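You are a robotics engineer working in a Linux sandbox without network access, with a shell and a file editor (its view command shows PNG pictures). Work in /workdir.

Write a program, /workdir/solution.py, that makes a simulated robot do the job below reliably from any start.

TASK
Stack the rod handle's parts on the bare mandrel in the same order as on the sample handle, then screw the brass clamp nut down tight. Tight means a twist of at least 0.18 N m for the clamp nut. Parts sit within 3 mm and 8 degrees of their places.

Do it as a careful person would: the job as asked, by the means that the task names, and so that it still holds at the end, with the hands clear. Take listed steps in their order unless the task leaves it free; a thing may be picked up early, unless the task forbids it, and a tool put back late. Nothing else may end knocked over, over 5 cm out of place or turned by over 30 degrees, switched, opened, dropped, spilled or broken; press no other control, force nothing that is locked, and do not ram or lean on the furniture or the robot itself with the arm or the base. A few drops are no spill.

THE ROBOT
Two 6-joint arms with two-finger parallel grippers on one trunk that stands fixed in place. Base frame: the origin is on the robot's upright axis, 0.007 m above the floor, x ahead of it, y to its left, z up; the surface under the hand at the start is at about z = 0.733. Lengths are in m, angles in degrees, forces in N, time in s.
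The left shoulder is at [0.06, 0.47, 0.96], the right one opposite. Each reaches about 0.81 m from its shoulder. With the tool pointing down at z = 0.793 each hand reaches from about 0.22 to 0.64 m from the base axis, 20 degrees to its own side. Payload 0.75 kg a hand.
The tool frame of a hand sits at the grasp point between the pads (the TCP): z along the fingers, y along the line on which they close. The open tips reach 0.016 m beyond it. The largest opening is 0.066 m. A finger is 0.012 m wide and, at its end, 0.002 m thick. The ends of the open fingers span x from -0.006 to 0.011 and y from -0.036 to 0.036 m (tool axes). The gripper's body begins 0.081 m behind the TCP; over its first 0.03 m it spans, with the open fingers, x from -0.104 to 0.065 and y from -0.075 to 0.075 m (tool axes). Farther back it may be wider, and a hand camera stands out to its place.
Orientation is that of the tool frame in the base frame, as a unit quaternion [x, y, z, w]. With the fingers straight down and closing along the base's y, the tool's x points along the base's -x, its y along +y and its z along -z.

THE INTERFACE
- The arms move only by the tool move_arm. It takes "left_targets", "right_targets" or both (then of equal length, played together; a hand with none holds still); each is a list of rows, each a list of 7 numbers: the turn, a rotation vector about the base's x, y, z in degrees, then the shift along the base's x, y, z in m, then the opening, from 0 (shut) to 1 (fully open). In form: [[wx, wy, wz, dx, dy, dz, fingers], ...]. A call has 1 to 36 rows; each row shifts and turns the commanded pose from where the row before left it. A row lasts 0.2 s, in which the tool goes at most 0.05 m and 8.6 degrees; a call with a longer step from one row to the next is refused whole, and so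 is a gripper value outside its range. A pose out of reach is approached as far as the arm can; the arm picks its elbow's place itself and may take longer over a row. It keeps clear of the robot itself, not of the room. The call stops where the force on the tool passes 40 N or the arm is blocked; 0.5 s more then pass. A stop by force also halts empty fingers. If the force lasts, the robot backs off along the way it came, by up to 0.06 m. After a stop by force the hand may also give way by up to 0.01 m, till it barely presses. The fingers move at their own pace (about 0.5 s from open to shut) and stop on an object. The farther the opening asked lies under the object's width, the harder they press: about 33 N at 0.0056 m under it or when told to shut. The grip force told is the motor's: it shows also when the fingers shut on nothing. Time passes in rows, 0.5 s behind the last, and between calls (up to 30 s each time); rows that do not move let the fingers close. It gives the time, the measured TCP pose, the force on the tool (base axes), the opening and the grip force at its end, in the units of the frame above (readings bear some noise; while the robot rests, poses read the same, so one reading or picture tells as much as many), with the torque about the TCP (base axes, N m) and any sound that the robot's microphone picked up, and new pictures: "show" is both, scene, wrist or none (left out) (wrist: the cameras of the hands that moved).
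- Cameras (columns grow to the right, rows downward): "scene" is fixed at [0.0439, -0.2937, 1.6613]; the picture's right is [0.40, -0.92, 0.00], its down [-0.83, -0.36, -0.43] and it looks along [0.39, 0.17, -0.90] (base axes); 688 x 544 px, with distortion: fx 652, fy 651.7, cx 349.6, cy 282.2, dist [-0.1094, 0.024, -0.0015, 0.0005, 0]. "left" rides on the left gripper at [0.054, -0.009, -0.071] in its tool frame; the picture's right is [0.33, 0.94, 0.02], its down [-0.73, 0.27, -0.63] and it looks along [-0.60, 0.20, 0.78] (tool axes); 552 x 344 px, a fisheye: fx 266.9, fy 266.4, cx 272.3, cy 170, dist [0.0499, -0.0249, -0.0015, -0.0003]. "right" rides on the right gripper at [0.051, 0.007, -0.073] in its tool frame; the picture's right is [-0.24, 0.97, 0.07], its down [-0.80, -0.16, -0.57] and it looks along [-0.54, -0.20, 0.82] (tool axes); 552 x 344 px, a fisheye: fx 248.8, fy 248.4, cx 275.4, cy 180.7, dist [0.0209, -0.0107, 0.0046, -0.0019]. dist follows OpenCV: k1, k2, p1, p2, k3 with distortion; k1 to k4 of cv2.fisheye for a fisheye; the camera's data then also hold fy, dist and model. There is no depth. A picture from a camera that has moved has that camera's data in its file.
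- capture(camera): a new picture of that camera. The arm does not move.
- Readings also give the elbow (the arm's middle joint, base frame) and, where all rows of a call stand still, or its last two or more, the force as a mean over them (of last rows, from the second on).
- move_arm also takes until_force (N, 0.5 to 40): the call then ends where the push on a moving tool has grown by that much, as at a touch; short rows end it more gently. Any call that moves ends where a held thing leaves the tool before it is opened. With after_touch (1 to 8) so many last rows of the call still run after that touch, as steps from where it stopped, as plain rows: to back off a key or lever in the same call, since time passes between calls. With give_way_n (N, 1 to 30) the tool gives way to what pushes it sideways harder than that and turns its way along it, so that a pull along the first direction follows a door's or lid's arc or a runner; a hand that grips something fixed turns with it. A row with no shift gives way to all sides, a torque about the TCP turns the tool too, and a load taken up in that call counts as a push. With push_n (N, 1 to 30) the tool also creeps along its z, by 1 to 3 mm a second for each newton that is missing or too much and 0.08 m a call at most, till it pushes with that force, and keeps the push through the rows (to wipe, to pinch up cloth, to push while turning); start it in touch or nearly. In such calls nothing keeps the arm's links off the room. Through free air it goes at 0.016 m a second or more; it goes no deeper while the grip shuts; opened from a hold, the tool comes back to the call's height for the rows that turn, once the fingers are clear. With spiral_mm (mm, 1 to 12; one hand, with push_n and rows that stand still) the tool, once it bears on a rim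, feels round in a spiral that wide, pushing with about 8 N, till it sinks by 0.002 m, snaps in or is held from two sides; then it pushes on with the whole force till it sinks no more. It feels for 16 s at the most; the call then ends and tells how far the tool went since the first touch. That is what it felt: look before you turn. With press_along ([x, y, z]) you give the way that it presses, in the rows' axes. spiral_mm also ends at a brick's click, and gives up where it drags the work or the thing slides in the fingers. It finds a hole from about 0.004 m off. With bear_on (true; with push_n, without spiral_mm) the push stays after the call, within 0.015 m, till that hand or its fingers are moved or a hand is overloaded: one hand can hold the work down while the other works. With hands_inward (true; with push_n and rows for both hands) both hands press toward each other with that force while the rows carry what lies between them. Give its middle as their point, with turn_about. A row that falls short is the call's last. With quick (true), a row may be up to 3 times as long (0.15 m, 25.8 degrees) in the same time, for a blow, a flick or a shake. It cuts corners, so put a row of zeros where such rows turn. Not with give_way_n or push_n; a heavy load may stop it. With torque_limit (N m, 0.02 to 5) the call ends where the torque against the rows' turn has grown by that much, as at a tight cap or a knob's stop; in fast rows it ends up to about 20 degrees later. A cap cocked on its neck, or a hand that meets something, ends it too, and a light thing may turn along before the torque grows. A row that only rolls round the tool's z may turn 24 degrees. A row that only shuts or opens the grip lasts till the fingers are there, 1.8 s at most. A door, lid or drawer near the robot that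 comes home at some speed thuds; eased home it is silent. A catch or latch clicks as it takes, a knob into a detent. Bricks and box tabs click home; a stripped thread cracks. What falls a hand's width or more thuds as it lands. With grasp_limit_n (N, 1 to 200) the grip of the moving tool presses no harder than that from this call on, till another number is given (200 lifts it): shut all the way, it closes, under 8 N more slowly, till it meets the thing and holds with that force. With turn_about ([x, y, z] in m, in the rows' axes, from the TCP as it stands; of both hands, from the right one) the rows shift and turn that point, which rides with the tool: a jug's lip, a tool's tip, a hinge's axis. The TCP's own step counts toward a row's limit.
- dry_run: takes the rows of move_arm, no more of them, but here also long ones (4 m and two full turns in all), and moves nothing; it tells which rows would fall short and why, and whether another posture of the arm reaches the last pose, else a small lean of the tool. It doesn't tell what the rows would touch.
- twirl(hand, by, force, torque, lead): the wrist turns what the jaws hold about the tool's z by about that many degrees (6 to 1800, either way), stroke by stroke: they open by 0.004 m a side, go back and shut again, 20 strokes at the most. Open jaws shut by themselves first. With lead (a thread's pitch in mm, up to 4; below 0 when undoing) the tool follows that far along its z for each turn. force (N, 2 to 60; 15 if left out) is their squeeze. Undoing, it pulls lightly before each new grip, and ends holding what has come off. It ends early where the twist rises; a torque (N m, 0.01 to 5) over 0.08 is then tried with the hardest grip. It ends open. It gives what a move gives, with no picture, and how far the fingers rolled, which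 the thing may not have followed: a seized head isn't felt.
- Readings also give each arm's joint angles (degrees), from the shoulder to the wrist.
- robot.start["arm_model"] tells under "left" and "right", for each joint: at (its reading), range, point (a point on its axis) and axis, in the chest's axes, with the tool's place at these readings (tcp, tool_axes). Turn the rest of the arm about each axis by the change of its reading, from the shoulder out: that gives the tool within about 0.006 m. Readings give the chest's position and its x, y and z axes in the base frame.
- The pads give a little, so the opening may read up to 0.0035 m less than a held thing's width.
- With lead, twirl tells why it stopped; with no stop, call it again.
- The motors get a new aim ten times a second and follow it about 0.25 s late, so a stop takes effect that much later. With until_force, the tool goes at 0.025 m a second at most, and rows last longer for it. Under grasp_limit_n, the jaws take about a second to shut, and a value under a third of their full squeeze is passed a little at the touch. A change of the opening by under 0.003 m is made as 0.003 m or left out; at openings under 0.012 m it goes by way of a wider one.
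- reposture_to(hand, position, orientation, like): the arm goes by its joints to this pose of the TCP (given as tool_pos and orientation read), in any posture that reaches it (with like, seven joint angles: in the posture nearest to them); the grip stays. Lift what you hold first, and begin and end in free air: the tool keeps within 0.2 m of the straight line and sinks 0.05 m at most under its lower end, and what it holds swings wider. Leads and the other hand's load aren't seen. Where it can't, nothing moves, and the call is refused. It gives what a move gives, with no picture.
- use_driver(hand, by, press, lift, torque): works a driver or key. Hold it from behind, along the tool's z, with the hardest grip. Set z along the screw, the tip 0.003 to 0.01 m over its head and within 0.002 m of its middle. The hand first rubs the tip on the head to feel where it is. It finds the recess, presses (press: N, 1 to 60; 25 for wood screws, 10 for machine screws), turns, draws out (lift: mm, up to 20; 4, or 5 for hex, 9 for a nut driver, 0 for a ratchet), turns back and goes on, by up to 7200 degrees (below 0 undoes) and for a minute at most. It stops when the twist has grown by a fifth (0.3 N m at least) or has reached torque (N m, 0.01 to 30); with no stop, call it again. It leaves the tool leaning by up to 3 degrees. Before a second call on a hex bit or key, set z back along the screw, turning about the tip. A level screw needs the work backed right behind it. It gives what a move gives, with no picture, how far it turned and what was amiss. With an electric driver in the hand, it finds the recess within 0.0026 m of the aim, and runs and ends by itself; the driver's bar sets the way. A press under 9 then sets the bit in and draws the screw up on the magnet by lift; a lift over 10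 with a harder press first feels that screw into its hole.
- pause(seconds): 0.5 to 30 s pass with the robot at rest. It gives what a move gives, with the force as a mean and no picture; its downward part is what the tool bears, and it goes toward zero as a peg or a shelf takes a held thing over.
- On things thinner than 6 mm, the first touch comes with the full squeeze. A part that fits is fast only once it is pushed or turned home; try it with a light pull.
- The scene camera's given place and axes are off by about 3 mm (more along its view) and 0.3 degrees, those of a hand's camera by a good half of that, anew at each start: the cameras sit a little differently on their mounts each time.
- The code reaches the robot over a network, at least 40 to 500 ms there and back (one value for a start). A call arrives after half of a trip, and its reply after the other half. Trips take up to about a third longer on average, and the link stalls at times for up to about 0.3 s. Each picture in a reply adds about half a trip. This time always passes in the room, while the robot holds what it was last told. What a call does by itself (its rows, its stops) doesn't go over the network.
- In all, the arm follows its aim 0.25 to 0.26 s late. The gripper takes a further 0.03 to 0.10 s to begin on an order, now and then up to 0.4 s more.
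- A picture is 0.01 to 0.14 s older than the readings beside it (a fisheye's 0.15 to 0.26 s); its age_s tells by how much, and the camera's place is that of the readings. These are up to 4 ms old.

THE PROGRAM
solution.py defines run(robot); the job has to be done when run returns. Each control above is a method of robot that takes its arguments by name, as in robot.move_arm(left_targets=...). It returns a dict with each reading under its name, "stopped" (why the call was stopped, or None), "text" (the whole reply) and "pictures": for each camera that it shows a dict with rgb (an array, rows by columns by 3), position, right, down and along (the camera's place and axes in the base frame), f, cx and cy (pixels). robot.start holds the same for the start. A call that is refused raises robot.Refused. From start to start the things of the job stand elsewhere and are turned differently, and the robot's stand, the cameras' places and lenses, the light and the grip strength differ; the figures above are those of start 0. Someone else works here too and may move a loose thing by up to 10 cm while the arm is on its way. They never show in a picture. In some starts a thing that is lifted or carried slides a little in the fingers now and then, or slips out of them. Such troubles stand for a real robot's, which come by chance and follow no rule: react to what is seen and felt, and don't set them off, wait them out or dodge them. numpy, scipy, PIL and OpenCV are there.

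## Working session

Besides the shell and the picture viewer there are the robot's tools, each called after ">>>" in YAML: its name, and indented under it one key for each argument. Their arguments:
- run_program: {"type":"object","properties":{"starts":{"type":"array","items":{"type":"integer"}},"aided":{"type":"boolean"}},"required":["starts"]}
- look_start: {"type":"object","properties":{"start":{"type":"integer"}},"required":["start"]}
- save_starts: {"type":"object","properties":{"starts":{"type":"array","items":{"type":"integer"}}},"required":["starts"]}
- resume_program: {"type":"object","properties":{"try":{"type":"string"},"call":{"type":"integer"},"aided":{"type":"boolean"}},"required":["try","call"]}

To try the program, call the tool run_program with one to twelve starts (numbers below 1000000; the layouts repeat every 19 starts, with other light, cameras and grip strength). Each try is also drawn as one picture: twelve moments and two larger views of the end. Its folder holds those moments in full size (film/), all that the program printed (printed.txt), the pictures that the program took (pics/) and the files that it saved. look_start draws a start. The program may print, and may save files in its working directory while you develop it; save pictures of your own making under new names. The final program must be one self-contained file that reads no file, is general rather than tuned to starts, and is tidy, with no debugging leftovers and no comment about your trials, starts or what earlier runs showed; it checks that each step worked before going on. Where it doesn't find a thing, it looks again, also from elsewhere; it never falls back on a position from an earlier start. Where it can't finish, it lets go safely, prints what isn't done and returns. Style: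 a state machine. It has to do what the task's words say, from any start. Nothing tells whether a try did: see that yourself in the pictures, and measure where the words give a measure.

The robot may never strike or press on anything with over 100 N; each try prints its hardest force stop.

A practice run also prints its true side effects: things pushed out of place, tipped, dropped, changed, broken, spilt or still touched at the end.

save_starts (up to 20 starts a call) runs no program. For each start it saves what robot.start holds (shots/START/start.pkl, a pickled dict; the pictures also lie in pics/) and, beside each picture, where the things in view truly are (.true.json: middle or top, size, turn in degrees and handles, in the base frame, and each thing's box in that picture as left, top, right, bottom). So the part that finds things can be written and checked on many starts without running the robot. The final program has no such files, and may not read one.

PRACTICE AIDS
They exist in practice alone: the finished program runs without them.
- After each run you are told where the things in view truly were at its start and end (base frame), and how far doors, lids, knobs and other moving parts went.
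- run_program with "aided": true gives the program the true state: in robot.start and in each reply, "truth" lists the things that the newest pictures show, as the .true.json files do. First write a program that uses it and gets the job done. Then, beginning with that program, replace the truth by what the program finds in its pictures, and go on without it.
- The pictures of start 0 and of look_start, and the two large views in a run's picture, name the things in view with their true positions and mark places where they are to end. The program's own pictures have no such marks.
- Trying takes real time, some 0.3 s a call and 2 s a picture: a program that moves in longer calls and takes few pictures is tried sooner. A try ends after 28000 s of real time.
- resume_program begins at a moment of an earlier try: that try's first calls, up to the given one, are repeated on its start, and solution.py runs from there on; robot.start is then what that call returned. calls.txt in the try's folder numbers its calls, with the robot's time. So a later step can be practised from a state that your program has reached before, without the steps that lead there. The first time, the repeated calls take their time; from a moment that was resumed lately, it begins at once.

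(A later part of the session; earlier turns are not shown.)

```bash
cd /workdir && cat src/25_fit.py src/28_arm.py
```

```text
# ---------------------------------------------------------------- exact poses from edges


class Edges:
    """The colour edges of a view, and the poses of turned things that fit them."""

    def __init__(self, view, scale):
        self.view, self.scale = view, scale
        rgb = cv2.GaussianBlur(view.rgb, (0, 0), 0.7)
        grey = rgb.mean(-1, keepdims=True)
        level = cv2.GaussianBlur(grey, (0, 0), 6)[..., None] + 40
        channels = np.concatenate([grey, 1.5 * cv2.GaussianBlur(rgb[..., ::2] - grey, (0, 0), 0.7)], -1)
        self.slopes = [cv2.Sobel(channels, cv2.CV_32F, *order, scale=1 / 8) / level for order in ((1, 0), (0, 1))]

    def contour(self, kind, foot, axis):
        """Points and tangents of the edges that a thing shows to the camera, evenly spread over the picture."""
        z, r = outline(kind, self.scale)
        colours = [point[2] for point in OUTLINES[kind]]
        high = (self.view.pos - foot) @ axis
        x = unit(self.view.pos - foot - high * axis)
        far = (self.view.pos - foot) @ x
        limb = (r[:-1] + np.diff(r) / np.diff(z) * (high - z[:-1])) / far  # cosine at which each band turns away
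        limbs, ring = np.concatenate([[2.0], limb, [-2.0]]), circle(96)
        arcs = [(ring, BORE * self.scale, z[-1])] * (kind in LOOSE)
        for i in reversed(range(kind == "tip", len(z))):
            below, above = ring[:, 0] > limbs[i], ring[:, 0] > limbs[i + 1]
            crease = colours[i] != colours[i - 1] or (i == len(z) - 1 and z[i] - z[i - 1] > 0.003)
            arcs.append((ring[(below != above) | (above & crease)], r[i], z[i]))
        points = [arc * radius + height * UP for arc, radius, height in arcs]
        tangents = [np.cross(UP, arc) for arc, _, _ in arcs]
        for i in np.flatnonzero(abs(limb) < 1):
            at = np.arange(0.0005, z[i + 1] - z[i], 0.001)[:, None] / (z[i + 1] - z[i])
            for sign in (-1, 1):
                out = np.array([limb[i], sign * np.sqrt(1 - limb[i] ** 2), 0])
                a, b = out * r[i] + z[i] * UP, out * r[i + 1] + z[i + 1] * UP
                points.append(a + at * (b - a))
                tangents.append(0 * at + unit(b - a))
        points, tangents = np.concatenate(points), np.concatenate(tangents)
        sight = np.array([far, 0, high]) - points
        crossing = points[:, None] + sight[:, None] * ((z - points[:, 2:]) / sight[:, 2:])[..., None]
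        seen = ~((z > points[:, 2:] + 0.001) & (apart(crossing, np.zeros(2)) < r - 0.0001)).any(1)
        frame = np.array([x, np.cross(axis, x), axis])
        points, tangents = foot + points[seen] @ frame, tangents[seen] @ frame
        even = np.unique(self.view.project(points) // 2, axis=0, return_index=True)[1]
        return points[even], tangents[even]

    def across(self, points, tangents):
        """Pixels of edge points and the unit normals of the edges there."""
        pixels = self.view.project(points)
        along = unit(self.view.project(points + 1e-4 * tangents) - pixels)
        return pixels, along[..., ::-1] * [1, -1]

    def strength(self, pixels, normals):
        """How clear an edge with these normals is at these pixels, from 0 to 1."""
        dx, dy = (View.pick(slope, pixels) for slope in self.slopes)
        nx, ny = normals[..., :1], normals[..., 1:]
        slope = np.sqrt(np.maximum(((dx * nx + dy * ny) ** 2 - 2 * (dx * ny - dy * nx) ** 2).sum(-1), 0))
        return slope / (slope + 0.02)

    def nearest(self, pixels, normals, spread):
        """For each point the distance along its normal to the likeliest edge, and that edge's strength."""
        steps = np.arange(-2.5 * spread - 1, 2.5 * spread + 1.1, 0.5)
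        profile = self.strength(pixels[:, None] + steps[:, None] * normals[:, None], normals[:, None])
        profile = cv2.GaussianBlur(profile / (1 - profile), (5, 1), 1.0)
        before, here, after = profile[:, :-2], profile[:, 1:-1], profile[:, 2:]
        clear = here / (1 + here) * ((here >= before) & (here > after))
        best = np.arange(len(pixels)), (clear**2 * np.exp(-0.5 * (steps[1:-1] / spread) ** 2)).argmax(1)
        shift = 0.25 * (after - before)[best] / np.maximum(2 * here - before - after, 1e-6)[best]
        return steps[1:-1][best[1]] + np.clip(shift, -0.25, 0.25), clear[best]

    def score(self, kind, foot, axis, shifts):
        """For each shift of a thing: how much of its contour lies on edges while its top face stays plain."""
        points, tangents = self.contour(kind, foot, axis)
        normals = self.across(points, tangents)[1]
        z, r = outline(kind, self.scale)
        inner = BORE * self.scale * (kind in LOOSE)
        face = foot + z[-1] * axis + circle(8)[:, :2] @ sideways(axis) * (inner + r[-1]) * 0.48
        streaks = self.across(face, axis)[1]
        return np.concatenate([(self.strength(self.view.project(points + batch), normals) ** 2).mean(-1)
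                               - 0.3 * (self.strength(self.view.project(face + batch), streaks) ** 2).mean(-1)
                               for batch in np.array_split(shifts[:, None], len(shifts) // 500 + 1)])

    def slide(self, kind, foot, axis, shifts):
        """The best of these shifts of a thing: its score and its foot."""
        shifts = shifts.reshape(-1, 3)
        score = self.score(kind, foot, axis, shifts)
        return score.max(), foot + shifts[score.argmax()]

    def fit(self, kind, foot, axis, lean, rise=0.1, spreads=(3, 3, 2, 2, 1.4, 1, 1, 1)):
        """Refine a pose that is known to `lean` (radians) and `rise` (m): foot, axis, share of edges that agree."""
        first_foot, first_axis = foot, axis
        prior = np.diag(np.array([0.1, 0.1, rise, lean, lean]) ** -2.0)
        for spread in spreads:
            points, tangents = self.contour(kind, foot, axis)
            pixels, normals = self.across(points, tangents)
            gap, clear = self.nearest(pixels, normals, spread)
            sides = sideways(axis)
            moves = [*np.eye(3), *(np.cross(np.cross(axis, side), points - foot) for side in sides)]
            slopes = np.array([((self.view.project(points + 1e-5 * move) - pixels) * normals).sum(-1) for move in moves]).T / 1e-5
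            pull, step = prior @ np.concatenate([first_foot - foot, sides @ (first_axis - axis)]), np.zeros(5)
            for width in (1.0, 0.6, 0.4):
                weight = clear**2 / (1 + ((gap - slopes @ step) / (width * spread)) ** 2)
                step = np.linalg.solve(slopes.T * weight @ slopes + prior, slopes.T @ (weight * gap) + pull)
            foot, axis = foot + step[:3], unit(axis + step[3:] @ sides)
        return foot, axis, float(np.mean((abs(gap - slopes @ step) < 1) & (clear > 0.4)))


# ---------------------------------------------------------------- arms
# A hand's position is that of the point midway between its fingertips.

SHOULDER = {"left": np.array([0.06, 0.47, 0.96]), "right": np.array([0.06, -0.47, 0.96])}
UPPER_ARM, FOREARM, HAND, ELBOW_SET = 0.30585, 0.3, 0.2157, np.radians(11.23)
TOOL_IN_WRIST = np.array([[0, 0, 1.0], [0, 1, 0], [-1, 0, 0]])
JOINT_PLAY = np.radians([0.22, 2.3, 0.8, 0.25, 0.4, 0.4])  # command travel that friction swallows
REACH = 0.596  # of the wrist from the shoulder, with the elbow still bent a little
FINGERTIP = 0.016  # beyond the TCP
WIDEST = 0.066


def forward(side, q):
    """Hand position and tool axes for joint angles."""
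    swing = rot(2, q[..., 0])
    upper = swing @ rot(1, q[..., 1] + ELBOW_SET)
    fore = swing @ rot(1, q[..., 1] + q[..., 2] - np.pi / 2)
    hand = fore @ rot(0, q[..., 3]) @ rot(1, q[..., 4]) @ rot(0, q[..., 5])
    pos = SHOULDER[side] + UPPER_ARM * upper[..., 2] + FOREARM * fore[..., 0] + HAND * hand[..., 0]
    return pos, hand @ TOOL_IN_WRIST


def inverse(side, pos, axes):
    """Elbow-up joint angles for hand poses."""
    wrist = pos - HAND * axes[..., 2] - SHOULDER[side]
    swing = np.arctan2(wrist[..., 1], wrist[..., 0])
    cos_bend = ((wrist**2).sum(-1) - UPPER_ARM**2 - FOREARM**2) / (2 * UPPER_ARM * FOREARM)
    bend = np.arccos(np.clip(cos_bend, -1, 1))
    lean = np.arctan2(np.hypot(wrist[..., 0], wrist[..., 1]), wrist[..., 2])
    lean = lean - np.arctan2(FOREARM * np.sin(bend), UPPER_ARM + FOREARM * np.cos(bend))
    fore = rot(2, swing) @ rot(1, lean + bend - np.pi / 2)
    m = np.swapaxes(fore, -1, -2) @ axes @ TOOL_IN_WRIST.T
    return np.stack([swing, lean - ELBOW_SET, bend + ELBOW_SET,
                     np.arctan2(m[..., 1, 0], -m[..., 2, 0]),
                     np.arccos(np.clip(m[..., 0, 0], -1, 1)),
                     np.arctan2(m[..., 0, 1], m[..., 0, 2])], -1)


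def stretch(side, pos, axes):
    """The wrist's distance from the shoulder."""
    return np.linalg.norm(pos - HAND * axes[..., 2] - SHOULDER[side], axis=-1)


def within_reach(side, pos, axes):
    """The tool axes, leaned outwards as far as it takes to reach `pos`."""
    out = pos - SHOULDER[side]
    far = np.linalg.norm(out, axis=-1)
    allowed = np.arccos(np.clip((far**2 + HAND**2 - REACH**2) / (2 * far * HAND), -1, 1))
    excess = np.arccos(np.clip((axes[..., 2] * out).sum(-1) / far, -1, 1)) - allowed
    return turn(unit(np.cross(axes[..., 2], out)) * np.maximum(excess, 0)[..., None]) @ axes


def bearing(side, pos):
    return np.degrees(np.arctan2(*(pos - SHOULDER[side])[1::-1]))


class Halted(Exception):
    """The robot ended a move early."""


class Arm:
    """One arm: follows its commanded pose and allows for the friction in its joints."""

    def __init__(self, robot, side):
        self.robot, self.side = robot, side
        self.read(robot.start)
        self.aim, self.aim_axes = self.pos + FINGERTIP * (DOWN - self.axes)[:, 2], DOWN
        self.way = np.zeros(2)  # heading and tilt
        self.level = np.eye(3)  # turns directions as they are read into true ones
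        self.middle = 0.0  # the tool y at which the camera sees the jaws meet
        self.opening = WIDEST
        self.slack = np.zeros(6)
        self.strain = 0.0  # how much lower the hand would be, were it not resting on something

    def read(self, reply):
        side = self.side
        self.reply = reply
        self.axes = Rotation.from_quat(reply[f"{side}_orientation"]).as_matrix()
        self.pos = np.array(reply[f"{side}_tool_pos"]) + FINGERTIP * self.axes[:, 2]
        self.width = reply[f"{side}_grip_width"]
        mirror = np.array([-1, 1, 1, -1, 1, -1]) if side == "left" else 1
        self.q = np.radians(np.delete(reply[f"{side}_joint angles"], 2)) * mirror

    def view(self):
        return View(self.reply["pictures"][self.side]).swing(self.level, self.pos)

    def relevel(self, view, upright, *points):
        """Learn that what `view` shows as `upright` is plumb. Corrects the view and returns the corrected points."""
        rotation = swing_onto(upright, UP)
        self.level = rotation @ self.level
        view.swing(rotation, self.pos)
        return [self.pos + rotation @ (point - self.pos) for point in points]

    def posed(self, pos, way):
        """The axes to command at `pos` for a true heading and tilt."""
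        return within_reach(self.side, pos, self.level.T @ attitude(*way))

    def trace(self, poses):
        """The commanded poses, one for each row, that lead through `poses`."""
        pos, axes, out = self.aim, self.aim_axes, []
        for goal, goal_axes, step in poses:
            spin = rotvec(goal_axes @ axes.T)
            n = int(max(1, np.ceil(np.linalg.norm(goal - pos) / step), np.ceil(np.degrees(np.linalg.norm(spin)) / 8)))
            out += [(pos + (goal - pos) * k / n, turn(spin * k / n) @ axes) for k in range(1, n + 1)]
            pos, axes = goal, goal_axes
        return out

    def foresee(self, rows):
        """Where the hand will come to rest after these rows, and the slack left in each joint."""
        aims = inverse(self.side, np.array([self.aim] + [r[0] for r in rows]),
                       np.array([self.aim_axes] + [r[1] for r in rows]))
        slack = self.slack
        for change in np.diff(aims, axis=0):
            slack = np.clip(slack + change, -JOINT_PLAY / 2, JOINT_PLAY / 2)
        q = self.q + aims[-1] - aims[0] - (slack - self.slack)
        return self.pos - self.strain * UP + forward(self.side, q)[0] - forward(self.side, self.q)[0], slack

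    def play(self, rows, look=False, rest=2, **options):
        """Send rows to the robot, followed by `rest` rows in which the arm settles."""
        self.slack = self.foresee(rows)[1]
        rows = rows + [rows[-1]] * rest
        while rows:
            batch, rows = rows[:36], rows[36:]
            targets = []
            for pos, axes in batch:
                shift = pos - self.aim - FINGERTIP * (axes - self.aim_axes)[:, 2]
                step = [*np.degrees(rotvec(axes @ self.aim_axes.T)), *shift, self.opening / WIDEST]
                targets.append([float(v) for v in step])
                self.aim, self.aim_axes = pos, axes
            shown = {"show": "wrist"} if look and not rows else {}
            self.read(self.robot.move_arm(**{f"{self.side}_targets": targets}, **shown, **options))
            if self.reply["stopped"]:
                self.aim, self.aim_axes, self.slack, self.strain = self.pos, self.axes, np.zeros(6), 0.0
                raise Halted(self.reply["stopped"])

    def go(self, goal, axes=None, via=(), step=0.025, **options):
        """Move so that the reading, not merely the command, ends at `goal`."""
        axes = self.aim_axes if axes is None else axes
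        aim = self.aim + goal - self.pos
        for _ in range(16):
            rows = self.trace([*via, (aim, axes, step)])
            miss = goal - self.foresee(rows)[0]
            if np.linalg.norm(miss) < 3e-5:
                break
            aim = aim + 0.8 * miss
        self.play(rows, **options)
        self.strain = 0.0

    def travel(self, goal, way, ceiling, **options):
        """Rise to `ceiling`, cross over while turning to `way`, and come down on `goal`."""
        start, end = at_height(self.aim, max(ceiling, self.aim[2])), at_height(goal, max(ceiling, goal[2]))
        corners = [np.append(self.aim, self.way), np.append(start, self.way), np.append(end, way), np.append(goal, way)]
        via = []
        for a, b in zip(corners, corners[1:]):
            count = int(np.ceil(max(np.linalg.norm((b - a)[:3]) / 0.04, np.linalg.norm((b - a)[3:]) / 7)))
            via += [(p[:3], self.posed(p[:3], p[3:]), 0.045) for p in np.linspace(a, b, count + 1)[1:]]
        self.way = np.array(way, float)
        self.go(goal, self.posed(goal, way), via[:-1], **options)

    def sink(self, spot, step=0.003):
        """Feel the way down to `spot` in small steps. Returns whether something stopped the hand on the way."""
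        while self.pos[2] > spot[2] + step / 3:
            before, strain = self.pos[2], self.strain
            self.go(at_height(spot, before - strain - step))
            lost = step - (before - self.pos[2])
            self.strain = max(strain + lost, 0.0) if lost > 0.4 * step else 0.0
            if self.strain > 1.4 * step and lost > 0.7 * step:
                return True
        return False

    def stay(self, **options):
        self.play([(self.aim, self.aim_axes)], **options)

    def grip(self, opening, **options):
        self.opening = float(opening)
        self.stay(**options)
```

```bash
cd /workdir && cat src/30_room.py src/40_job.py
```

```text
# ---------------------------------------------------------------- free space

SHELF_FRONT, SHELF_TOP = 0.178, 0.836  # the robot's own shelf, which overhangs the table
BENCH, BENCH_REACH = np.array([0.39, 0.0, 0.0]), (0.3, 0.5)
CELL, LAYER = 0.004, 0.015


def hand_balls(opening):
    """Spheres (x, y, z, radius) in the tool frame that cover the hand; the first six are its fingertips."""
    half = opening * 500
    finger = [(0, 1, 10, 6), (1, 3, -2, 8), (2, 7, -18, 12), (2, 14, -38, 18), (0, 20, -62, 24)]
    balls = [(x, side * (half + y), z, r) for x, y, z, r in finger for side in (-1, 1)]
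    balls += [(x, y, -92, 20) for x in (-12, 12) for y in (-58, -30, 30, 58)]
    balls += [(0, 0, -105, 34), (0, 0, -140, 36), (0, 0, -190, 42), (52, 0, -84, 17), (-93, 0, -118, 33), (-50, 0, -125, 26)]
    return np.array(balls) / 1000 - [0, 0, FINGERTIP, 0]


def comfortable(side, pos, axes):
    q = np.degrees(inverse(side, pos, axes))
    near = np.linalg.norm(pos - HAND * axes[..., 2] - SHOULDER[side], axis=-1) < REACH - 0.014
    return near & (q[..., 1] < 66) & (abs(q[..., 3]) < 75) & (q[..., 4] > 20) & (q[..., 4] < 122) & (abs(q[..., 5]) < 160)


class Room:
    """What stands in the hand's way: known upright cylinders, and whatever else hides the table."""

    def __init__(self, view, table, posts):
        self.table = table
        self.posts = np.array(posts)  # x, y, radius, top
        self.cells = grid(BENCH + table * UP, BENCH_REACH, CELL)
        bare = view.bare()
        self.elbow_room = distance_transform_edt(view.pick(bare, view.project(self.cells)) > 0, CELL)
        for x, y, radius, top in self.posts:
            rims = np.concatenate([circle(16) * (radius + 0.007) + [x, y, z] for z in (table, top)])
            cv2.fillConvexPoly(bare, cv2.convexHull(view.project(rims).round().astype(np.int32)), 1)
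        columns = self.cells[:, :, None] + np.arange(7)[:, None] * LAYER * UP
        solid = np.logical_and.accumulate(view.pick(bare, view.project(columns)) == 0, axis=2)
        self.clutter = distance_transform_edt(~np.pad(solid, ((0, 0), (0, 0), (0, 6))), (CELL, CELL, LAYER))

    def safety(self, side, pos, axes, opening, target):
        """For tool poses: the gap to the known things other than `target`, and the gap to the clutter."""
        balls = hand_balls(opening)
        centres = pos[..., None, :] + balls[:, :3] @ np.swapaxes(axes, -1, -2)
        q = inverse(side, pos, axes)
        forearm = (rot(2, q[..., 0]) @ rot(1, q[..., 1] + q[..., 2] - np.pi / 2))[..., None, :, 0]
        wrist = (pos - HAND * axes[..., 2])[..., None, :]
        centres = np.concatenate([centres, wrist - forearm * np.arange(0.04, 0.25, 0.04)[:, None]], -2)
        radii = np.concatenate([balls[:, 3], np.full(6, 0.036)])
        posts = self.posts[(apart(self.posts, target) > 0.018) | (self.posts[:, 3] > self.table + 0.1)]
        beside = np.concatenate([apart(centres[..., None, :], posts) - posts[:, 2], centres[..., :1] - SHELF_FRONT], -1)
        over = centres[..., 2:] - np.append(posts[:, 3], SHELF_TOP)
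        gap = np.hypot(np.maximum(beside, 0), np.maximum(over, 0)) + np.minimum(np.maximum(beside, over), 0)
        gap = gap.min(-1) - radii
        gap[..., :6] *= 2  # the fingertips are guided more closely than the rest
        index = np.round((centres - self.cells[0, 0]) / (CELL, CELL, LAYER)).astype(int)
        index = np.clip(index, 0, np.array(self.clutter.shape) - 1)
        return gap.min(-1), (self.clutter[tuple(np.moveaxis(index, -1, 0))] - radii).min(-1)

    def grasp(self, side, foot, opening, tilts):
        """The best way for this hand to put its fingertips round `foot`: (merit, gap, heading, tilt)."""
        ways = [(bearing(side, foot) + swing, tilt) for swing in range(-150, 151, 10) for tilt in tilts]
        axes = np.array([attitude(*way) for way in ways])
        pos = np.broadcast_to(foot, (len(ways), 3))
        gap, loose = self.safety(side, pos, axes, opening, foot)
        swing, tilt = (np.array(ways) - [bearing(side, foot), 0]).T
        merit = np.minimum(gap, 0.03) + 0.4 * (np.clip(loose, -0.02, 0.03) - 0.03) - 2e-5 * abs(swing) - 1.5e-4 * abs(tilt - tilts[0])
        merit[~comfortable(side, pos, axes)] = -1
        best = merit.argmax()
        return merit[best], gap[best], *ways[best]


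# ---------------------------------------------------------------- the job

PARK = {"left": np.array([0.24, 0.54, 1.04]), "right": np.array([0.24, -0.54, 1.04])}
NUDGES = [(0, 0), (0, 0), (1, 0), (-1, 0), (0, 1), (0, -1), (2, 0), (-2, 0), (1, 1), (-1, -1), (1, -1), (-1, 1), (3, 0), (-3, 0)]


def crossing(origins, points):
    """The point nearest to the lines from `origins` through `points`."""
    across = np.array([np.eye(3) - np.outer(d, d) for d in unit(np.array(points) - origins)])
    return np.linalg.solve(across.sum(0), np.einsum("nij,nj->i", across, origins))


class Job:
    def __init__(self, robot):
        self.robot = robot
        self.arms = {side: Arm(robot, side) for side in SHOULDER}
        self.table, self.scale = 0.738, 0.955
        self.stacked = []
        self.gauged = False
        self.bias = np.zeros(3)

    @property
    def ceiling(self):
        return self.table + 0.3

    def size(self, kind):
        z, r = outline(kind, self.scale)
        return z[-1], r.max()

    def park(self, arm):
        if np.linalg.norm(arm.pos - PARK[arm.side]) > 0.03:
            arm.travel(PARK[arm.side], (0, 0), self.ceiling, rest=0)

    def look(self, arm, around):
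        """The hand camera's newest picture, its colours balanced on the table near `around`."""
        view = arm.view()
        view.balance(grid(at_height(around, self.table), 0.08, 0.004))
        return view, Edges(view, self.scale)

    # ------------------------------------------------------------ the mandrel

    def posture(self, arm, tip):
        """The most upright way in which this hand can hover over the tip, and the height to hover at."""
        for tilt in range(45):
            way, hover = (bearing(arm.side, tip), tilt), max(0.046 - 0.0015 * tilt, 0.024)
            if stretch(arm.side, tip + hover * UP, arm.level.T @ attitude(*way)) < REACH - 0.004:
                break
        return way, hover

    def find_foot(self, view, edges, near):
        """Where the stand's foot is in a hand camera's view, or None."""
        for _, foot in view.search("stand", grid(at_height(near, self.table), 0.05, 0.003), self.scale, 0.15)[:1]:
            foot, _, agree = edges.fit("stand", foot, UP, lean=0.01)
            if agree > 0.35:
                return foot
        return None

    def inspect_mandrel(self):
        """Find the tip and the true vertical by looking at the mandrel from several places."""
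        tip = self.stand + MANDREL * self.scale * UP
        arm = self.worker = min(self.arms.values(), key=lambda a: apart(SHOULDER[a.side], tip))
        arm.opening = WIDEST
        way, hover = self.posture(arm, tip)
        leans = grid(np.zeros(3), 0.026, 0.0005)
        for shifts in ([(0, -12, 10), (0, 12, 5)], [(0, 0, 0), (0, -24, -8), (0, 24, -12), (0, 0, -16)]):
            way, hover = self.posture(arm, tip)
            looks, votes = [], 0
            for i, shift in enumerate(shifts):
                place = tip + hover * UP + rot(2, np.radians(way[0])) @ shift * [0.001, 0.001, hover / 30]
                arm.go(place, look=True) if i else arm.travel(place, way, max(self.ceiling, place[2] + 0.02), look=True)
                view, edges = self.look(arm, tip)
                foot = self.find_foot(view, edges, tip)
                if foot is not None:
                    score = edges.score("tip", foot + MANDREL * self.scale * UP, UP, leans.reshape(-1, 3))
                    votes = votes + cv2.dilate(score.reshape(leans.shape[:2]), np.ones((5, 5)))
                    looks.append((view, edges, foot))
            if len(looks) < len(shifts) * 0.7:
                return self.survey
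            rod = MANDREL * self.scale * UP + leans.reshape(-1, 3)[votes.argmax()]
            tips = [self.fit_tip(edges, foot + rod, 0.002)[1] for _, edges, foot in looks]
            rod = np.mean(tips, 0) - np.mean([foot for _, _, foot in looks], 0)
            tip, = arm.relevel(view, unit(rod), np.mean(tips, 0))
            leans = grid(np.zeros(3), 0.012, 0.0005)
            print("inspect", np.degrees(unit(rod)[:2]), tip * 1000, way)
        view.swing(swing_onto(UP, unit(rod)), arm.pos)
        eyes = np.array([view.pos for view, _, _ in looks])
        self.tip = crossing(eyes, tips)
        gain = (eyes[:, 2].mean() - self.tip[2]) / (eyes[:, 2].mean() - tip[2])
        self.scale *= gain
        self.way, self.hover, self.plumb = way, hover, arm.level
        print("tip", self.tip * 1000, "scale", self.scale, np.degrees(rotvec(arm.level)))
        return self.read_sample

    @staticmethod
    def fit_tip(edges, near, reach):
        """The tip's score and place, within `reach` of `near` and at its height."""
        score, tip = edges.slide("tip", near, UP, grid(np.zeros(3), reach, 0.0003))
        return score, edges.fit("tip", tip, UP, lean=1e-4, rise=1e-5, spreads=(1, 1, 0.8))[0]

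    # ------------------------------------------------------------ picking a part

    def grasp_point(self, arm, foot):
        """Where the fingertips go so that the fingers lie across the part's middle."""
        across = min(self.size(self.kind)[0] / 2, 0.02) * np.tan(np.radians(arm.way[1]))
        return foot + rot(2, np.radians(arm.way[0])) @ [across, -arm.middle, 0]

    def find_part(self, arm, near, reach):
        """Look for the wanted part on the table near `near`. Returns the view, the part's foot and its axis, or None."""
        view, edges = self.look(arm, near)
        found = view.search(self.kind, grid(near, reach, 0.002), self.scale, 0.2)
        for _, foot in sorted(found, key=lambda f: apart(f[1], near) - 0.05 * f[0]):
            foot, axis, agree = edges.fit(self.kind, foot, UP, lean=0.05)
            like = view.likeness(self.kind, foot[None], self.scale)[0]
            print("   part", (foot - arm.pos) * 1000, np.degrees(axis[:2]), round(agree, 2), round(like, 2))
            if agree > 0.4 and like > 0.3 and abs(foot[2] - near[2]) < 0.02:
                return view, foot, axis
        return None

    def approach(self):
        """Come down over the part in steps, looking at it from each."""
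        arm, (height, radius) = self.hand, self.size(self.kind)
        arm.opening = 2 * radius + 0.016
        arm.travel(self.target + (height + 0.065) * UP, self.grasp_way, self.ceiling, look=True)
        far = self.find_part(arm, self.target, 0.03)
        if not far:
            return self.part_missing
        before = arm.pos
        arm.go(self.grasp_point(arm, far[1]) + (height + 0.012) * UP, look=True)
        near = self.find_part(arm, far[1], 0.012)
        if not near:
            return self.part_missing
        view, foot, axis = near
        moved = before - arm.pos
        upright = swing_onto(unit(moved), unit(moved + foot - far[1])) @ UP
        foot, = arm.relevel(view, unit(upright + axis * height / 0.015), foot)
        goal = self.grasp_point(arm, foot)
        axes = arm.posed(goal, arm.way)
        arm.go(goal + 0.005 * UP, axes, via=[(at_height(arm.aim + goal - arm.pos, arm.aim[2] - 0.004), axes, 0.02)], look=True)
        self.target = foot
        return self.grasp

    def grasp(self):
        """Centre the open fingers on the part, set them on the table and close them."""
        arm, radius = self.hand, self.size(self.kind)[1]
        seen = self.find_part(arm, self.target, 0.008)
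        if not seen:
            return self.part_missing
        foot = seen[1]
        arm.sink(self.grasp_point(arm, foot) - 0.01 * UP)
        print("   touch", (arm.pos - foot) * 1000, arm.strain)
        arm.grip(0.0, look=True)
        axes = arm.level @ arm.axes
        self.held = (foot - arm.pos) @ axes * [1, 0, 1] + [0, arm.middle, 0], UP @ axes
        if abs(arm.width + 0.003 - 2 * radius) > 0.004 or not self.find_held(arm, Edges(arm.view(), self.scale)):
            arm.grip(2 * radius + 0.016)
            return self.part_missing
        arm.middle = self.held[0][1]
        return self.thread if arm is self.worker and arm.way[1] == self.way[1] else self.relay

    def find_held(self, arm, edges):
        """Measure anew how the part sits between the fingers. Returns its foot and axis, or None."""
        axes = arm.level @ arm.axes
        foot, axis = arm.pos + axes @ self.held[0], axes @ self.held[1]
        _, foot = edges.slide(self.kind, foot, axis, grid(np.zeros(3), 0.004, 0.0005))
        foot, axis, agree = edges.fit(self.kind, foot, axis, lean=0.05)
        self.held = (foot - arm.pos) @ axes, axis @ axes
        print("   held", self.held[0] * 1000, np.degrees(axis[:2]), round(agree, 2), arm.width)
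        return (foot, axis) if agree > 0.3 else None

    # ------------------------------------------------------------ threading a part on

    def thread(self):
        """Hold the part over the tip, and lower it until the rod is in its bore."""
        arm, (height, radius) = self.worker, self.size(self.kind)
        arm.level = self.plumb
        ahead = rot(2, np.radians(self.way[0]))
        depth = 0.004 if self.kind == "clamp nut" else min(0.006 + height / 4, 0.016)
        arm.travel(self.tip - attitude(*self.way) @ self.held[0] + self.hover * UP, self.way, self.ceiling + 0.01, look=True)
        for attempt, nudge in enumerate(NUDGES):
            for _ in range(2):
                edges = Edges(arm.view(), self.scale)
                held = self.find_held(arm, edges)
                score, tip = self.fit_tip(edges, self.tip, 0.003)
                print("   tip", (tip - self.tip) @ ahead * 1000, round(score, 2))
                self.tip = tip
                contact = arm.pos + self.tip - held[0]
                if self.gauged:
                    break
                aside = contact + ahead @ [0.007, 0, 0]
                arm.go(aside + 0.006 * UP)
                arm.sink(aside - 0.008 * UP)
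                gain = 1 + (arm.pos[2] - contact[2]) / (edges.view.pos[2] - held[0][2])
                print("   gauge", (arm.pos - contact) @ ahead * 1000, arm.strain, self.scale * gain)
                self.scale *= gain
                self.gauged = True
                arm.go(contact + (self.hover + 0.012) * UP, rest=0)
                arm.go(contact + self.hover * UP, look=True)
            contact = contact + ahead @ [*nudge, 0] * 0.001
            arm.go(contact + 0.012 * UP)
            arm.go(contact + 0.005 * UP)
            arm.sink(contact + 0.001 * UP)
            print("   above", (arm.pos - contact) @ ahead * 1000)
            stopped = arm.sink(contact - depth * UP)
            print("  ", self.kind, attempt, "STOPPED" if stopped else "IN", (arm.pos - contact) @ ahead * 1000)
            if not stopped:
                break
            self.gauged = attempt > 0
            arm.go(contact + (self.hover + 0.012) * UP, rest=0)
            arm.go(contact + self.hover * UP, look=True)
        arm.grip(2 * radius + 0.012)
        arm.go(contact + self.hover * UP, look=True)
        return self.check_stack
```

```bash
cd /workdir && cat dev.py exp.py logs.py fitlib.py calls.py lib.py build.sh; cat data.py cam.py mont.py
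```

```text
import pickle, time
np.set_printoptions(precision=2,suppress=True,linewidth=200)
class Rec:
    def __init__(s,robot):
        s.r=robot; s.start=robot.start; s.Refused=robot.Refused; s.log=[('start',{},robot.start)]; s.last=robot.start
    def __getattr__(s,name):
        def f(**k):
            o=getattr(s.r,name)(**k); s.log.append((name,k,o)); s.last=o; return o
        return f
    def save(s):
        out=[]
        for n,k,o in s.log:
            o=dict(o); o['pictures']={c:{**p,'rgb':cv2.imencode('.jpg',np.asarray(p['rgb']),[cv2.IMWRITE_JPEG_QUALITY,97,cv2.IMWRITE_JPEG_SAMPLING_FACTOR,cv2.IMWRITE_JPEG_SAMPLING_FACTOR_444])[1]} for c,p in o.get('pictures',{}).items()}; out.append((n,k,o))
        pickle.dump(out,open('log.pkl','wb'))
def thing(o,name,k=0):
    t=o['truth']; t=t['things'] if isinstance(t,dict) else t
    return [x for x in t if x['name']==name][k]
def st(o,n='butt ring'):
    t=thing(o,n); m=thing(o,'mandrel stand')
    return f"   part {t['centre']} yaw {t['yaw']} tilt {t['tilt']} {t['foot_top_z']} stand {m['centre']} {m['yaw']} {m['tilt']}"
def extra(o): return [l for l in o['text'].split('\n') if not l.startswith(('left','right_','right joints','chest','time_s'))]
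TRUE={'butt ring':('butt ring',0),'blue ring':('trim ring',0),'long cork':('long cork grip',0),'burl ring':('burl ring',0),'red ring':('trim ring',1),'reel seat':('rod reel seat',0),'blue ring2':('trim ring',2),'short cork':('short cork grip',0),'burl ring2':('burl ring',1),'winding check':('winding check',0),'clamp nut':('clamp nut',0)}
NAMES=[v[0] for v in TRUE.values()]
for n in ('survey','read_sample','part_missing','relay','check_stack'):
    if not hasattr(Job,n): setattr(Job,n,n)
def run(robot):
    r=Rec(robot); j=Job(r)
    try:
        for a in j.arms.values(): j.park(a)
        o=r.capture(camera='scene'); T=o['truth']; T=T['things'] if isinstance(T,dict) else T
        t=thing(o,'mandrel stand'); z0=t['foot_top_z'][0]; print('true scale',t['size'][2]/0.242); v=View(o['pictures']['scene'])
        v.bare=lambda: np.ones(v.rgb.shape[:2],np.uint8)
        j.stand=at_height(t['centre'],j.table); j.inspect_mandrel(); j.table=j.tip[2]-MANDREL*j.scale; print('table',j.table,z0)
        todo={k:thing(o,*n) for k,n in TRUE.items()}
        for k in list(todo):
            t=todo[k]; j.kind=k.rstrip('2'); f=at_height(t['centre'],j.table)
            posts=[(*x['centre'][:2],x['size'][0]/2,x['size'][2]+z0) for x in todo.values()]
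            for x in T:
                if x['name'] in('mandrel stand','sample rod handle'): posts+=[(*x['centre'][:2],0.049,z0+0.021),(*x['centre'][:2],0.015,z0+0.24)]
                if x['name']=='water bottle': posts+=[(*x['centre'][:2],0.033,z0+0.215)]
            room=Room(v,z0,posts); room.clutter[:]=1
            m,gap,*way=room.grasp(j.worker.side,f,0.044,[j.way[1]])
            if m<0.008: continue
            print(k,np.round(way)); j.hand,j.target,j.grasp_way=j.worker,f,way
            state=j.approach
            while callable(state): state=state()
            print('->',state,len(r.log)-1,[(x['name'],x['foot_top_z']) for x in (r.last['truth']['things'] if isinstance(r.last['truth'],dict) else r.last['truth']) if x['name']==t['name'] and apart(x['centre'],j.stand)<0.02] if 'truth' in r.last else '')
            if state=='check_stack': del todo[k]
        j.park(j.worker)
    finally: r.save()
import pickle,glob
import cv2
def log(name):
    L=pickle.load(open(glob.glob(f'runs/{name}/log.pkl')[0],'rb'))
    for n,k,o in L:
        for p in o.get('pictures',{}).values():
            if p['rgb'].ndim<3: p['rgb']=cv2.imdecode(p['rgb'],1)
    return L
def pics(L,cams=('left','right')):
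    return [(i,c,p,o) for i,(n,k,o) in enumerate(L) if i for c,p in o.get('pictures',{}).items() if c in cams]
def truth(o):
    t=o['truth']; return t['things'] if isinstance(t,dict) else t
import numpy as np
from scipy.spatial.transform import Rotation as _R
def tipof(o,c): return np.array(o[c+'_tool_pos'])+0.016*_R.from_quat(o[c+'_orientation']).as_matrix()[:,2]
def nearest(o,c): return min((t for t in truth(o) if 'size' in t),key=lambda t:np.linalg.norm((t['centre']-tipof(o,c))[:2]))
from logs import *; from mont import mont; from lib import *; from cam import crop,proj
KIND={'butt ring':'butt ring','long cork grip':'long cork','short cork grip':'short cork','burl ring':'burl ring','rod reel seat':'reel seat','winding check':'winding check','clamp nut':'clamp nut'}
def draw(v,kind,s,foot,axis,z=3,r=44,at=None,keep=None):
    pts,_=Edges(v,s).contour(kind,foot,axis)
    if keep: pts=pts[keep((pts-foot)@axis)]
    u=v.project(pts); c=(u.max(0)+u.min(0))/2 if at is None else v.project(at)
    need=(u.max(0)-u.min(0)).max()/2+4
    if at is None and need>r: z=z*r/need; r=need
    M=np.array([[1/z,0,c[0]-r],[0,1/z,c[1]-r]]); n=int(round(2*r*z))
    im=cv2.warpAffine(v.data['rgb'],M,(n,n),flags=cv2.INTER_CUBIC|cv2.WARP_INVERSE_MAP); im=np.ascontiguousarray((255*(im/255.)**0.8).astype(np.uint8)[...,::-1])
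    for q in (u-c+r)*z: cv2.circle(im,tuple((q*16).round().astype(int)),12,(0,255,0),-1,cv2.LINE_AA,4)
    return im
def closeups(name,skip=5):
    L=log(name); s=[t for t in truth(L[3][2]) if t['name']=='mandrel stand'][0]['size'][2]/0.242
    for i,c,p,o in pics(L)[skip:]:
        t=nearest(o,c); v=View(p); f=at_height(t['centre'],t['foot_top_z'][0]); v.balance(grid(f,0.06,0.004))
        ks=[KIND[t['name']]] if t['name'] in KIND else ['blue ring','red ring']
        found=[(sc,k,ft) for k in ks for sc,ft in v.search(k,grid(f,0.024,0.002),s,0.05)[:1]]
        yield i,v,s,o,c,t,(max(found,key=lambda x:x[0]) if found else (0,ks[0],f))
import sys; from logs import *
np.set_printoptions(precision=1,suppress=True,linewidth=220)
def calls(name,a,b):
    L=pickle.load(open(f'runs/{name}/log.pkl','rb'))
    for i in range(a,min(b+1,len(L))):
        n,k,o=L[i]
        if n!='move_arm': print(i,n); continue
        h='left' if 'left_targets' in k else 'right'; R=np.array(k[h+'_targets'])
        print(i,len(R),'d',R[:,3:6].sum(0)*1000,'w',R[:,:3].sum(0).round(0),'p',tipof(o,h)*1000,'q',np.delete(o[h+'_joint angles'],2),'F',np.round(o[h+'_force']),'Mz',o[h+'_moment'][2],'g',round(o[h+'_grip_width']*1000,1),(o['stopped'] or '')[:60],*[l for l in o['text'].split('\n') if 'heard' in l])
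if __name__=='__main__':
    for r in sys.argv[2:]: calls(sys.argv[1],*map(int,r.split('-')))
import glob
exec(open('head.py').read()+''.join(open(f).read() for f in sorted(glob.glob('src/*.py'))))
np.set_printoptions(precision=3,suppress=True,linewidth=200)
cat head.py src/*.py "$@" > solution.py && python -m py_compile solution.py && wc -l solution.py
import pickle,json,numpy as np
from cam import *
NAMES=['butt ring','trim ring','long cork grip','burl ring','rod reel seat','short cork grip','winding check','clamp nut']
def load(n,camera='scene'):
    s=pickle.load(open(f'shots/{n}/start.pkl','rb')); t=json.load(open(f'shots/{n}/pics/000_{camera}.true.json'))['things']
    return s,s['pictures'][camera],t
def layout(n):
    out={}
    for m in (n%19,n%19+19):
        for c in ('scene','left','right'):
            for t in json.load(open(f'shots/{m}/pics/000_{c}.true.json'))['things']:
                if 'size' in t: out.setdefault((t['name'],round(t['centre'][0],2),round(t['centre'][1],2)),t)
    res=[]
    for t in out.values():
        if not any(r['name']==t['name'] and np.hypot(*np.subtract(r['centre'],t['centre'])[:2])<0.012 for r in res): res.append(t)
    return res
def shift(p,T):
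    d=[]
    for t in T:
        if t['name'] in NAMES and 'box' in t:
            b=t['box']; d.append(np.array([(b[0]+b[2])/2,(b[1]+b[3])/2])-proj(p,t['centre']))
    return np.median(d,0) if d else np.zeros(2)
import numpy as np, cv2
def proj(p,X):
    X=np.asarray(X,float); d=X-np.asarray(p['position'])
    x=d@np.asarray(p['right']); y=d@np.asarray(p['down']); z=d@np.asarray(p['along'])
    k=np.asarray(p['dist'])
    if p['model']=='fisheye':
        r=np.hypot(x,y)+1e-12; t=np.arctan2(r,z); t2=t*t
        td=t*(1+t2*(k[0]+t2*(k[1]+t2*(k[2]+t2*k[3]))))
        a=x/r*td; b=y/r*td
    else:
        x=x/z;y=y/z;r2=x*x+y*y; g=1+r2*(k[0]+r2*(k[1]+r2*k[4]))
        a=x*g+2*k[2]*x*y+k[3]*(r2+2*x*x); b=y*g+k[2]*(r2+2*y*y)+2*k[3]*x*y
    return np.stack([p['f']*a+p['cx'],p['fy']*b+p['cy']],-1)
def side(p,c,z0,z1,w,res=0.0005):
    c=np.asarray(c[:2]); v=c-np.asarray(p['position'])[:2]; v/=np.linalg.norm(v); u=np.array([v[1],-v[0]])
    a=np.arange(-w,w,res); z=np.arange(z1,z0,-res)
    X=np.zeros((len(z),len(a),3)); X[...,:2]=c+a[None,:,None]*u; X[...,2]=z[:,None]
    m=proj(p,X).astype(np.float32)
    return cv2.remap(p['rgb'],m[...,0],m[...,1],cv2.INTER_CUBIC)
def ray(p,uv):
    uv=np.asarray(uv,float); a=(uv[...,0]-p['cx'])/p['f']; b=(uv[...,1]-p['cy'])/p['fy']; k=np.asarray(p['dist'])
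    if p['model']=='fisheye':
        td=np.hypot(a,b)+1e-12; t=td.copy()
        for _ in range(8):
            t2=t*t; t=td/(1+t2*(k[0]+t2*(k[1]+t2*(k[2]+t2*k[3]))))
        x=a/td*np.sin(t);y=b/td*np.sin(t);z=np.cos(t)
    else:
        x,y=a.copy(),b.copy()
        for _ in range(10):
            r2=x*x+y*y; g=1+r2*(k[0]+r2*(k[1]+r2*k[4]))
            x,y=(a-2*k[2]*x*y-k[3]*(r2+2*x*x))/g,(b-k[2]*(r2+2*y*y)-2*k[3]*x*y)/g
        z=np.ones_like(x)
    d=x[...,None]*np.asarray(p['right'])+y[...,None]*np.asarray(p['down'])+z[...,None]*np.asarray(p['along'])
    return d/np.linalg.norm(d,axis=-1,keepdims=True)
def crop(p,u,v,r,z=6,gain=1):
    M=np.array([[1/z,0,u-r],[0,1/z,v-r]])
    im=cv2.warpAffine(p['rgb'],M,(2*r*z,2*r*z),flags=cv2.INTER_CUBIC|cv2.WARP_INVERSE_MAP)
    if gain!=1: im=(255*(im/255.)**(1/gain)).astype(np.uint8)
    return np.ascontiguousarray(im[...,::-1])
import cv2, numpy as np, sys
def mont(files,cols,out,scale=1.0,labels=None):
    ims=[cv2.imread(f) if isinstance(f,str) else f for f in files]
    ims=[cv2.resize(i,None,fx=scale,fy=scale,interpolation=cv2.INTER_CUBIC if scale>1 else cv2.INTER_AREA) for i in ims]
    h=max(i.shape[0] for i in ims); w=max(i.shape[1] for i in ims)
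    rows=(len(ims)+cols-1)//cols
    M=np.zeros((rows*h,cols*w,3),np.uint8)
    for k,i in enumerate(ims):
        i=i.copy()
        if labels: cv2.putText(i,str(labels[k]),(3,14),0,0.5,(0,255,0),1)
        M[k//cols*h:k//cols*h+i.shape[0],k%cols*w:k%cols*w+i.shape[1]]=i
    cv2.imwrite(out,M)
```

View /workdir/start0/pics/000_scene.png

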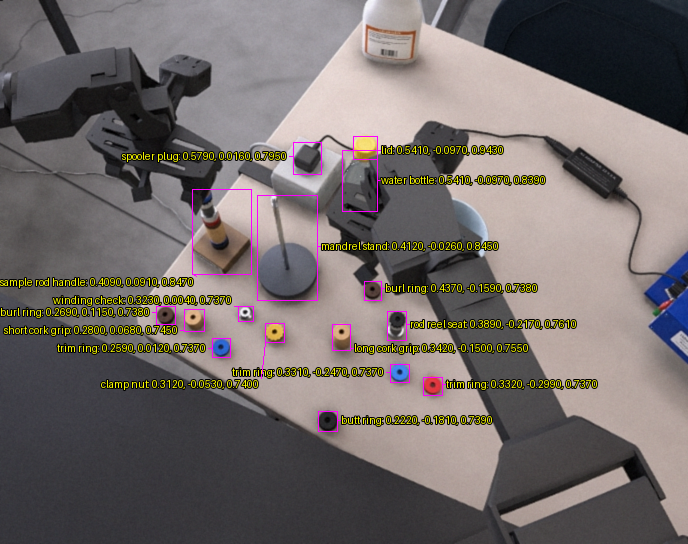

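```bash
cd /workdir && ls runs runs/016_start0 v pics | head -120; cat runs/016_start0/printed.txt | head -120
```

```text
pics:

runs:
002_start11
004_start0
005_start15
006_start15
007_start8
008_start8
009_start8
010_start8
011_start8
012_start8
013_start8
014_start10
014_start2
014_start8
015_start1
015_start2
016_start0

runs/016_start0:
calls.txt
film
film.png
log.pkl
pics
printed.txt
solution.py

v:
a.png
b.png
c.png
true scale 0.9297520661157025
inspect [ 4.54 -0.81] [416.95 -32.36 957.58] (np.float64(51.592872707594246), 9)
inspect [ 0.12 -0.75] [415.15 -31.76 959.13] (np.float64(50.7982091371262), 10)
tip [414.2  -32.43 961.14] scale 0.9359844160132234 [-1.56 -4.67  0.03]
table 0.7346311428286295 0.733
butt ring [171.  10.]
   part [ -6.73   1.77 -86.66] [ 1.46 -0.41] 1.0 0.88
   part [  2.96   0.01 -23.78] [0.53 0.8 ] 0.99 0.94
   part [ 1.59  0.82 -7.58] [-1.94  1.04] 0.93 0.8
   touch [-1.32  0.04  7.59] 0.006010119143818099
   held [-0.14 -0.99  9.46] [0.78 0.47] 0.9 0.0246
   held [-0.32 -1.2   9.77] [0.58 2.32] 0.7 0.0246
   tip [ 0.41 -0.98 -0.  ] 0.36
   gauge [ 8.15  0.16 -0.05] 0.0044090656189152925 0.9354275350121981
   held [ 0.12 -0.93  9.35] [1.1  4.25] 0.73 0.0246
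   tip [-0.42  0.11 -0.  ] 0.48
   above [-0.92  0.78  1.6 ]
   butt ring 0 STOPPED [ 0.14 -0.   -6.38]
   held [ 0.19 -1.13  9.1 ] [1.75 4.74] 0.74 0.0246
   tip [-3.14  0.61 -0.  ] 0.46
   gauge [ 7.33 -0.23 -6.36] 0.006014028525903043 0.87092552702735
   held [ 3.63 -0.45  2.4 ] [1.9  4.64] 0.74 0.0246
   tip [-1.13  0.54 -0.  ] 0.44
   above [-0.42  0.72  0.97]
   butt ring 1 STOPPED [0.02 0.83 0.18]
   held [ 3.81 -0.5   2.43] [1.53 4.28] 0.7 0.0246
   tip [-0.35 -0.33 -0.  ] 0.4
   above [-0.16  0.03  0.67]
   butt ring 2 STOPPED [ 0.29 -0.13 -0.21]
   held [ 3.48 -0.21  2.57] [0.82 4.14] 0.74 0.0246
   tip [ 4.15 -0.67 -0.  ] 0.47
   above [-0.72 -0.14 -0.32]
   butt ring 3 STOPPED [-0.33 -0.1  -0.51]
   held [ 3.53 -0.71  2.28] [0.48 3.88] 0.73 0.0246
   tip [ 0.29 -0.85  0.  ] 0.54
   above [ 0.5  -0.1   1.56]
   butt ring 4 IN [ 0.51  0.19 -9.16]
-> check_stack 72 [('butt ring', [0.753, 0.766])]
blue ring [138.  10.]
   part [  3.21  -0.96 -67.19] [ 0.22 -0.07] 0.94 0.93
   part [  1.18   0.58 -20.21] [0.08 0.35] 0.89 0.92
   part [ 1.36  1.88 -4.22] [-1.17 -0.15] 0.86 0.93
   touch [0.71 1.21 0.71] 0.005592643814348203
   held [ 0.61 -0.25  1.18] [-0.79 -0.28] 0.83 0.0246
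   held [0.86 0.1  0.39] [-0.61  1.1 ] 0.89 0.0246
   tip [0.44 0.63 0.  ] 0.58
   above [ 0.38 -0.66  2.8 ]
   blue ring 0 STOPPED [ 0.4  -0.51  2.72]
   held [ 0.72 -0.08  0.58] [0.13 1.88] 0.9 0.0246
   tip [-0.2 -0.   0. ] 0.54
   gauge [ 7.68 -0.84 -0.11] 0.006210014021686078 0.8698076095795568
   held [ 0.29 -0.23  2.16] [9.05 9.62] 0.87 0.0246
   tip [-1.82  0.18  0.  ] 0.55
   above [0.57 0.58 1.53]
   blue ring 1 STOPPED [0.53 0.49 1.36]
   held [1.58 0.39 0.4 ] [10.7  11.18] 0.92 0.0246
   tip [ 1.46  0.42 -0.  ] 0.53
   above [ 0.08 -0.62  1.01]
   blue ring 2 STOPPED [ 0.66 -0.11  0.62]
   held [1.6  0.13 0.1 ] [11.66 12.55] 0.89 0.0246
   tip [ 0.03 -0.74  0.  ] 0.54
   above [0.64 0.12 1.38]
   blue ring 3 STOPPED [0.4  0.22 1.29]
   held [1.46 0.15 0.14] [11.78 12.35] 0.89 0.0246
   tip [ 0.08  0.43 -0.  ] 0.54
   above [-0.36  0.15  0.56]
   blue ring 4 STOPPED [-0.31 -0.05  0.18]
   held [ 1.56 -0.23 -0.47] [12.15 12.76] 0.89 0.0246
   tip [ 0.29 -0.39 -0.  ] 0.58
   above [0.12 0.84 2.56]
   blue ring 5 STOPPED [0.22 1.01 1.67]
   held [ 1.8  -0.23  0.  ] [11.91 12.42] 0.9 0.0246
   tip [-0.6   0.14 -0.  ] 0.54
   above [ 0.07 -0.15  1.13]
   blue ring 6 STOPPED [ 0.22 -0.07  1.06]
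   held [1.64 0.2  0.04] [11.8  12.25] 0.89 0.0246
   tip [-0.4  -0.28 -0.  ] 0.55
   above [ 0.02 -0.4   3.32]
   blue ring 7 STOPPED [ 0.21 -0.32  3.23]
   held [ 1.76  0.08 -0.28] [12.42 13.22] 0.9 0.0246
   tip [ 0.94  0.66 -0.  ] 0.56
   above [ 0.37 -0.26  1.37]
   blue ring 8 STOPPED [ 0.69 -0.45  1.27]
   held [1.47 0.09 0.11] [11.97 12.64] 0.91 0.0246
   tip [-0.43 -1.   -0.  ] 0.52
   above [0.05 0.4  2.6 ]
   blue ring 9 STOPPED [0.13 0.39 2.51]
   held [ 1.6   0.27 -0.03] [11.69 12.21] 0.9 0.0246
   tip [ 0.02  0.71 -0.  ] 0.55
   above [ 0.27 -0.45  1.61]
   blue ring 10 STOPPED [ 0.46 -0.25  1.52]
   held [ 1.62 -0.06 -0.17] [11.36 11.81] 0.91 0.0246
   tip [ 0.34 -0.57  0.  ] 0.55
   above [-0.35  0.86  0.61]
   blue ring 11 STOPPED [0.16 0.38 0.12]
   held [1.75 0.05 0.03] [12.03 12.64] 0.89 0.0246
   tip [-0.22  0.28  0.  ] 0.51
   above [ 0.69 -0.15  1.23]
   blue ring 12 STOPPED [ 0.64 -0.23  0.93]
   held [ 3.29 -0.03  1.67] [12.16 13.51] 0.9 0.0246
   tip [ 0.19 -0.42  0.  ] 0.52
   above [-0.07  0.18  3.67]
   blue ring 13 STOPPED [0.27 0.25 3.49]
-> check_stack 193 []
long cork [-1. 10.]
   part [   2.11   -7.39 -100.55] [0.2  0.96] 0.9 0.77
   part [ -0.85   0.12 -56.19] [-0.28  1.12] 0.86 0.76
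   part [-0.98  2.09 -7.55] [-0.93  0.66] 0.92 0.67
   touch [ 3.47  0.8  -2.74] 0.005593993860717345
   held [ 2.26 -0.09 -2.62] [-1.3   0.18] 0.75 0.0248
   held [ 2.34 -0.03 -1.2 ] [0.43 0.04] 0.78 0.0248
   tip [-0.03  0.39 -0.  ] 0.64
   above [-0.07 -0.42  4.03]
   long cork 0 STOPPED [ 0.01 -0.31  4.03]
   held [ 2.59  0.27 -1.25] [1.12 0.87] 0.79 0.0248
   tip [-0.18  0.09  0.  ] 0.54
   gauge [7.04 0.04 4.03] 0.005925247528276828 0.9132836663028581
   held [ 0.21 -0.23  3.3 ] [1.64 1.58] 0.8 0.0248
   tip [-0.04  0.21 -0.  ] 0.54
   above [ 0.35  0.1  -0.69]
```

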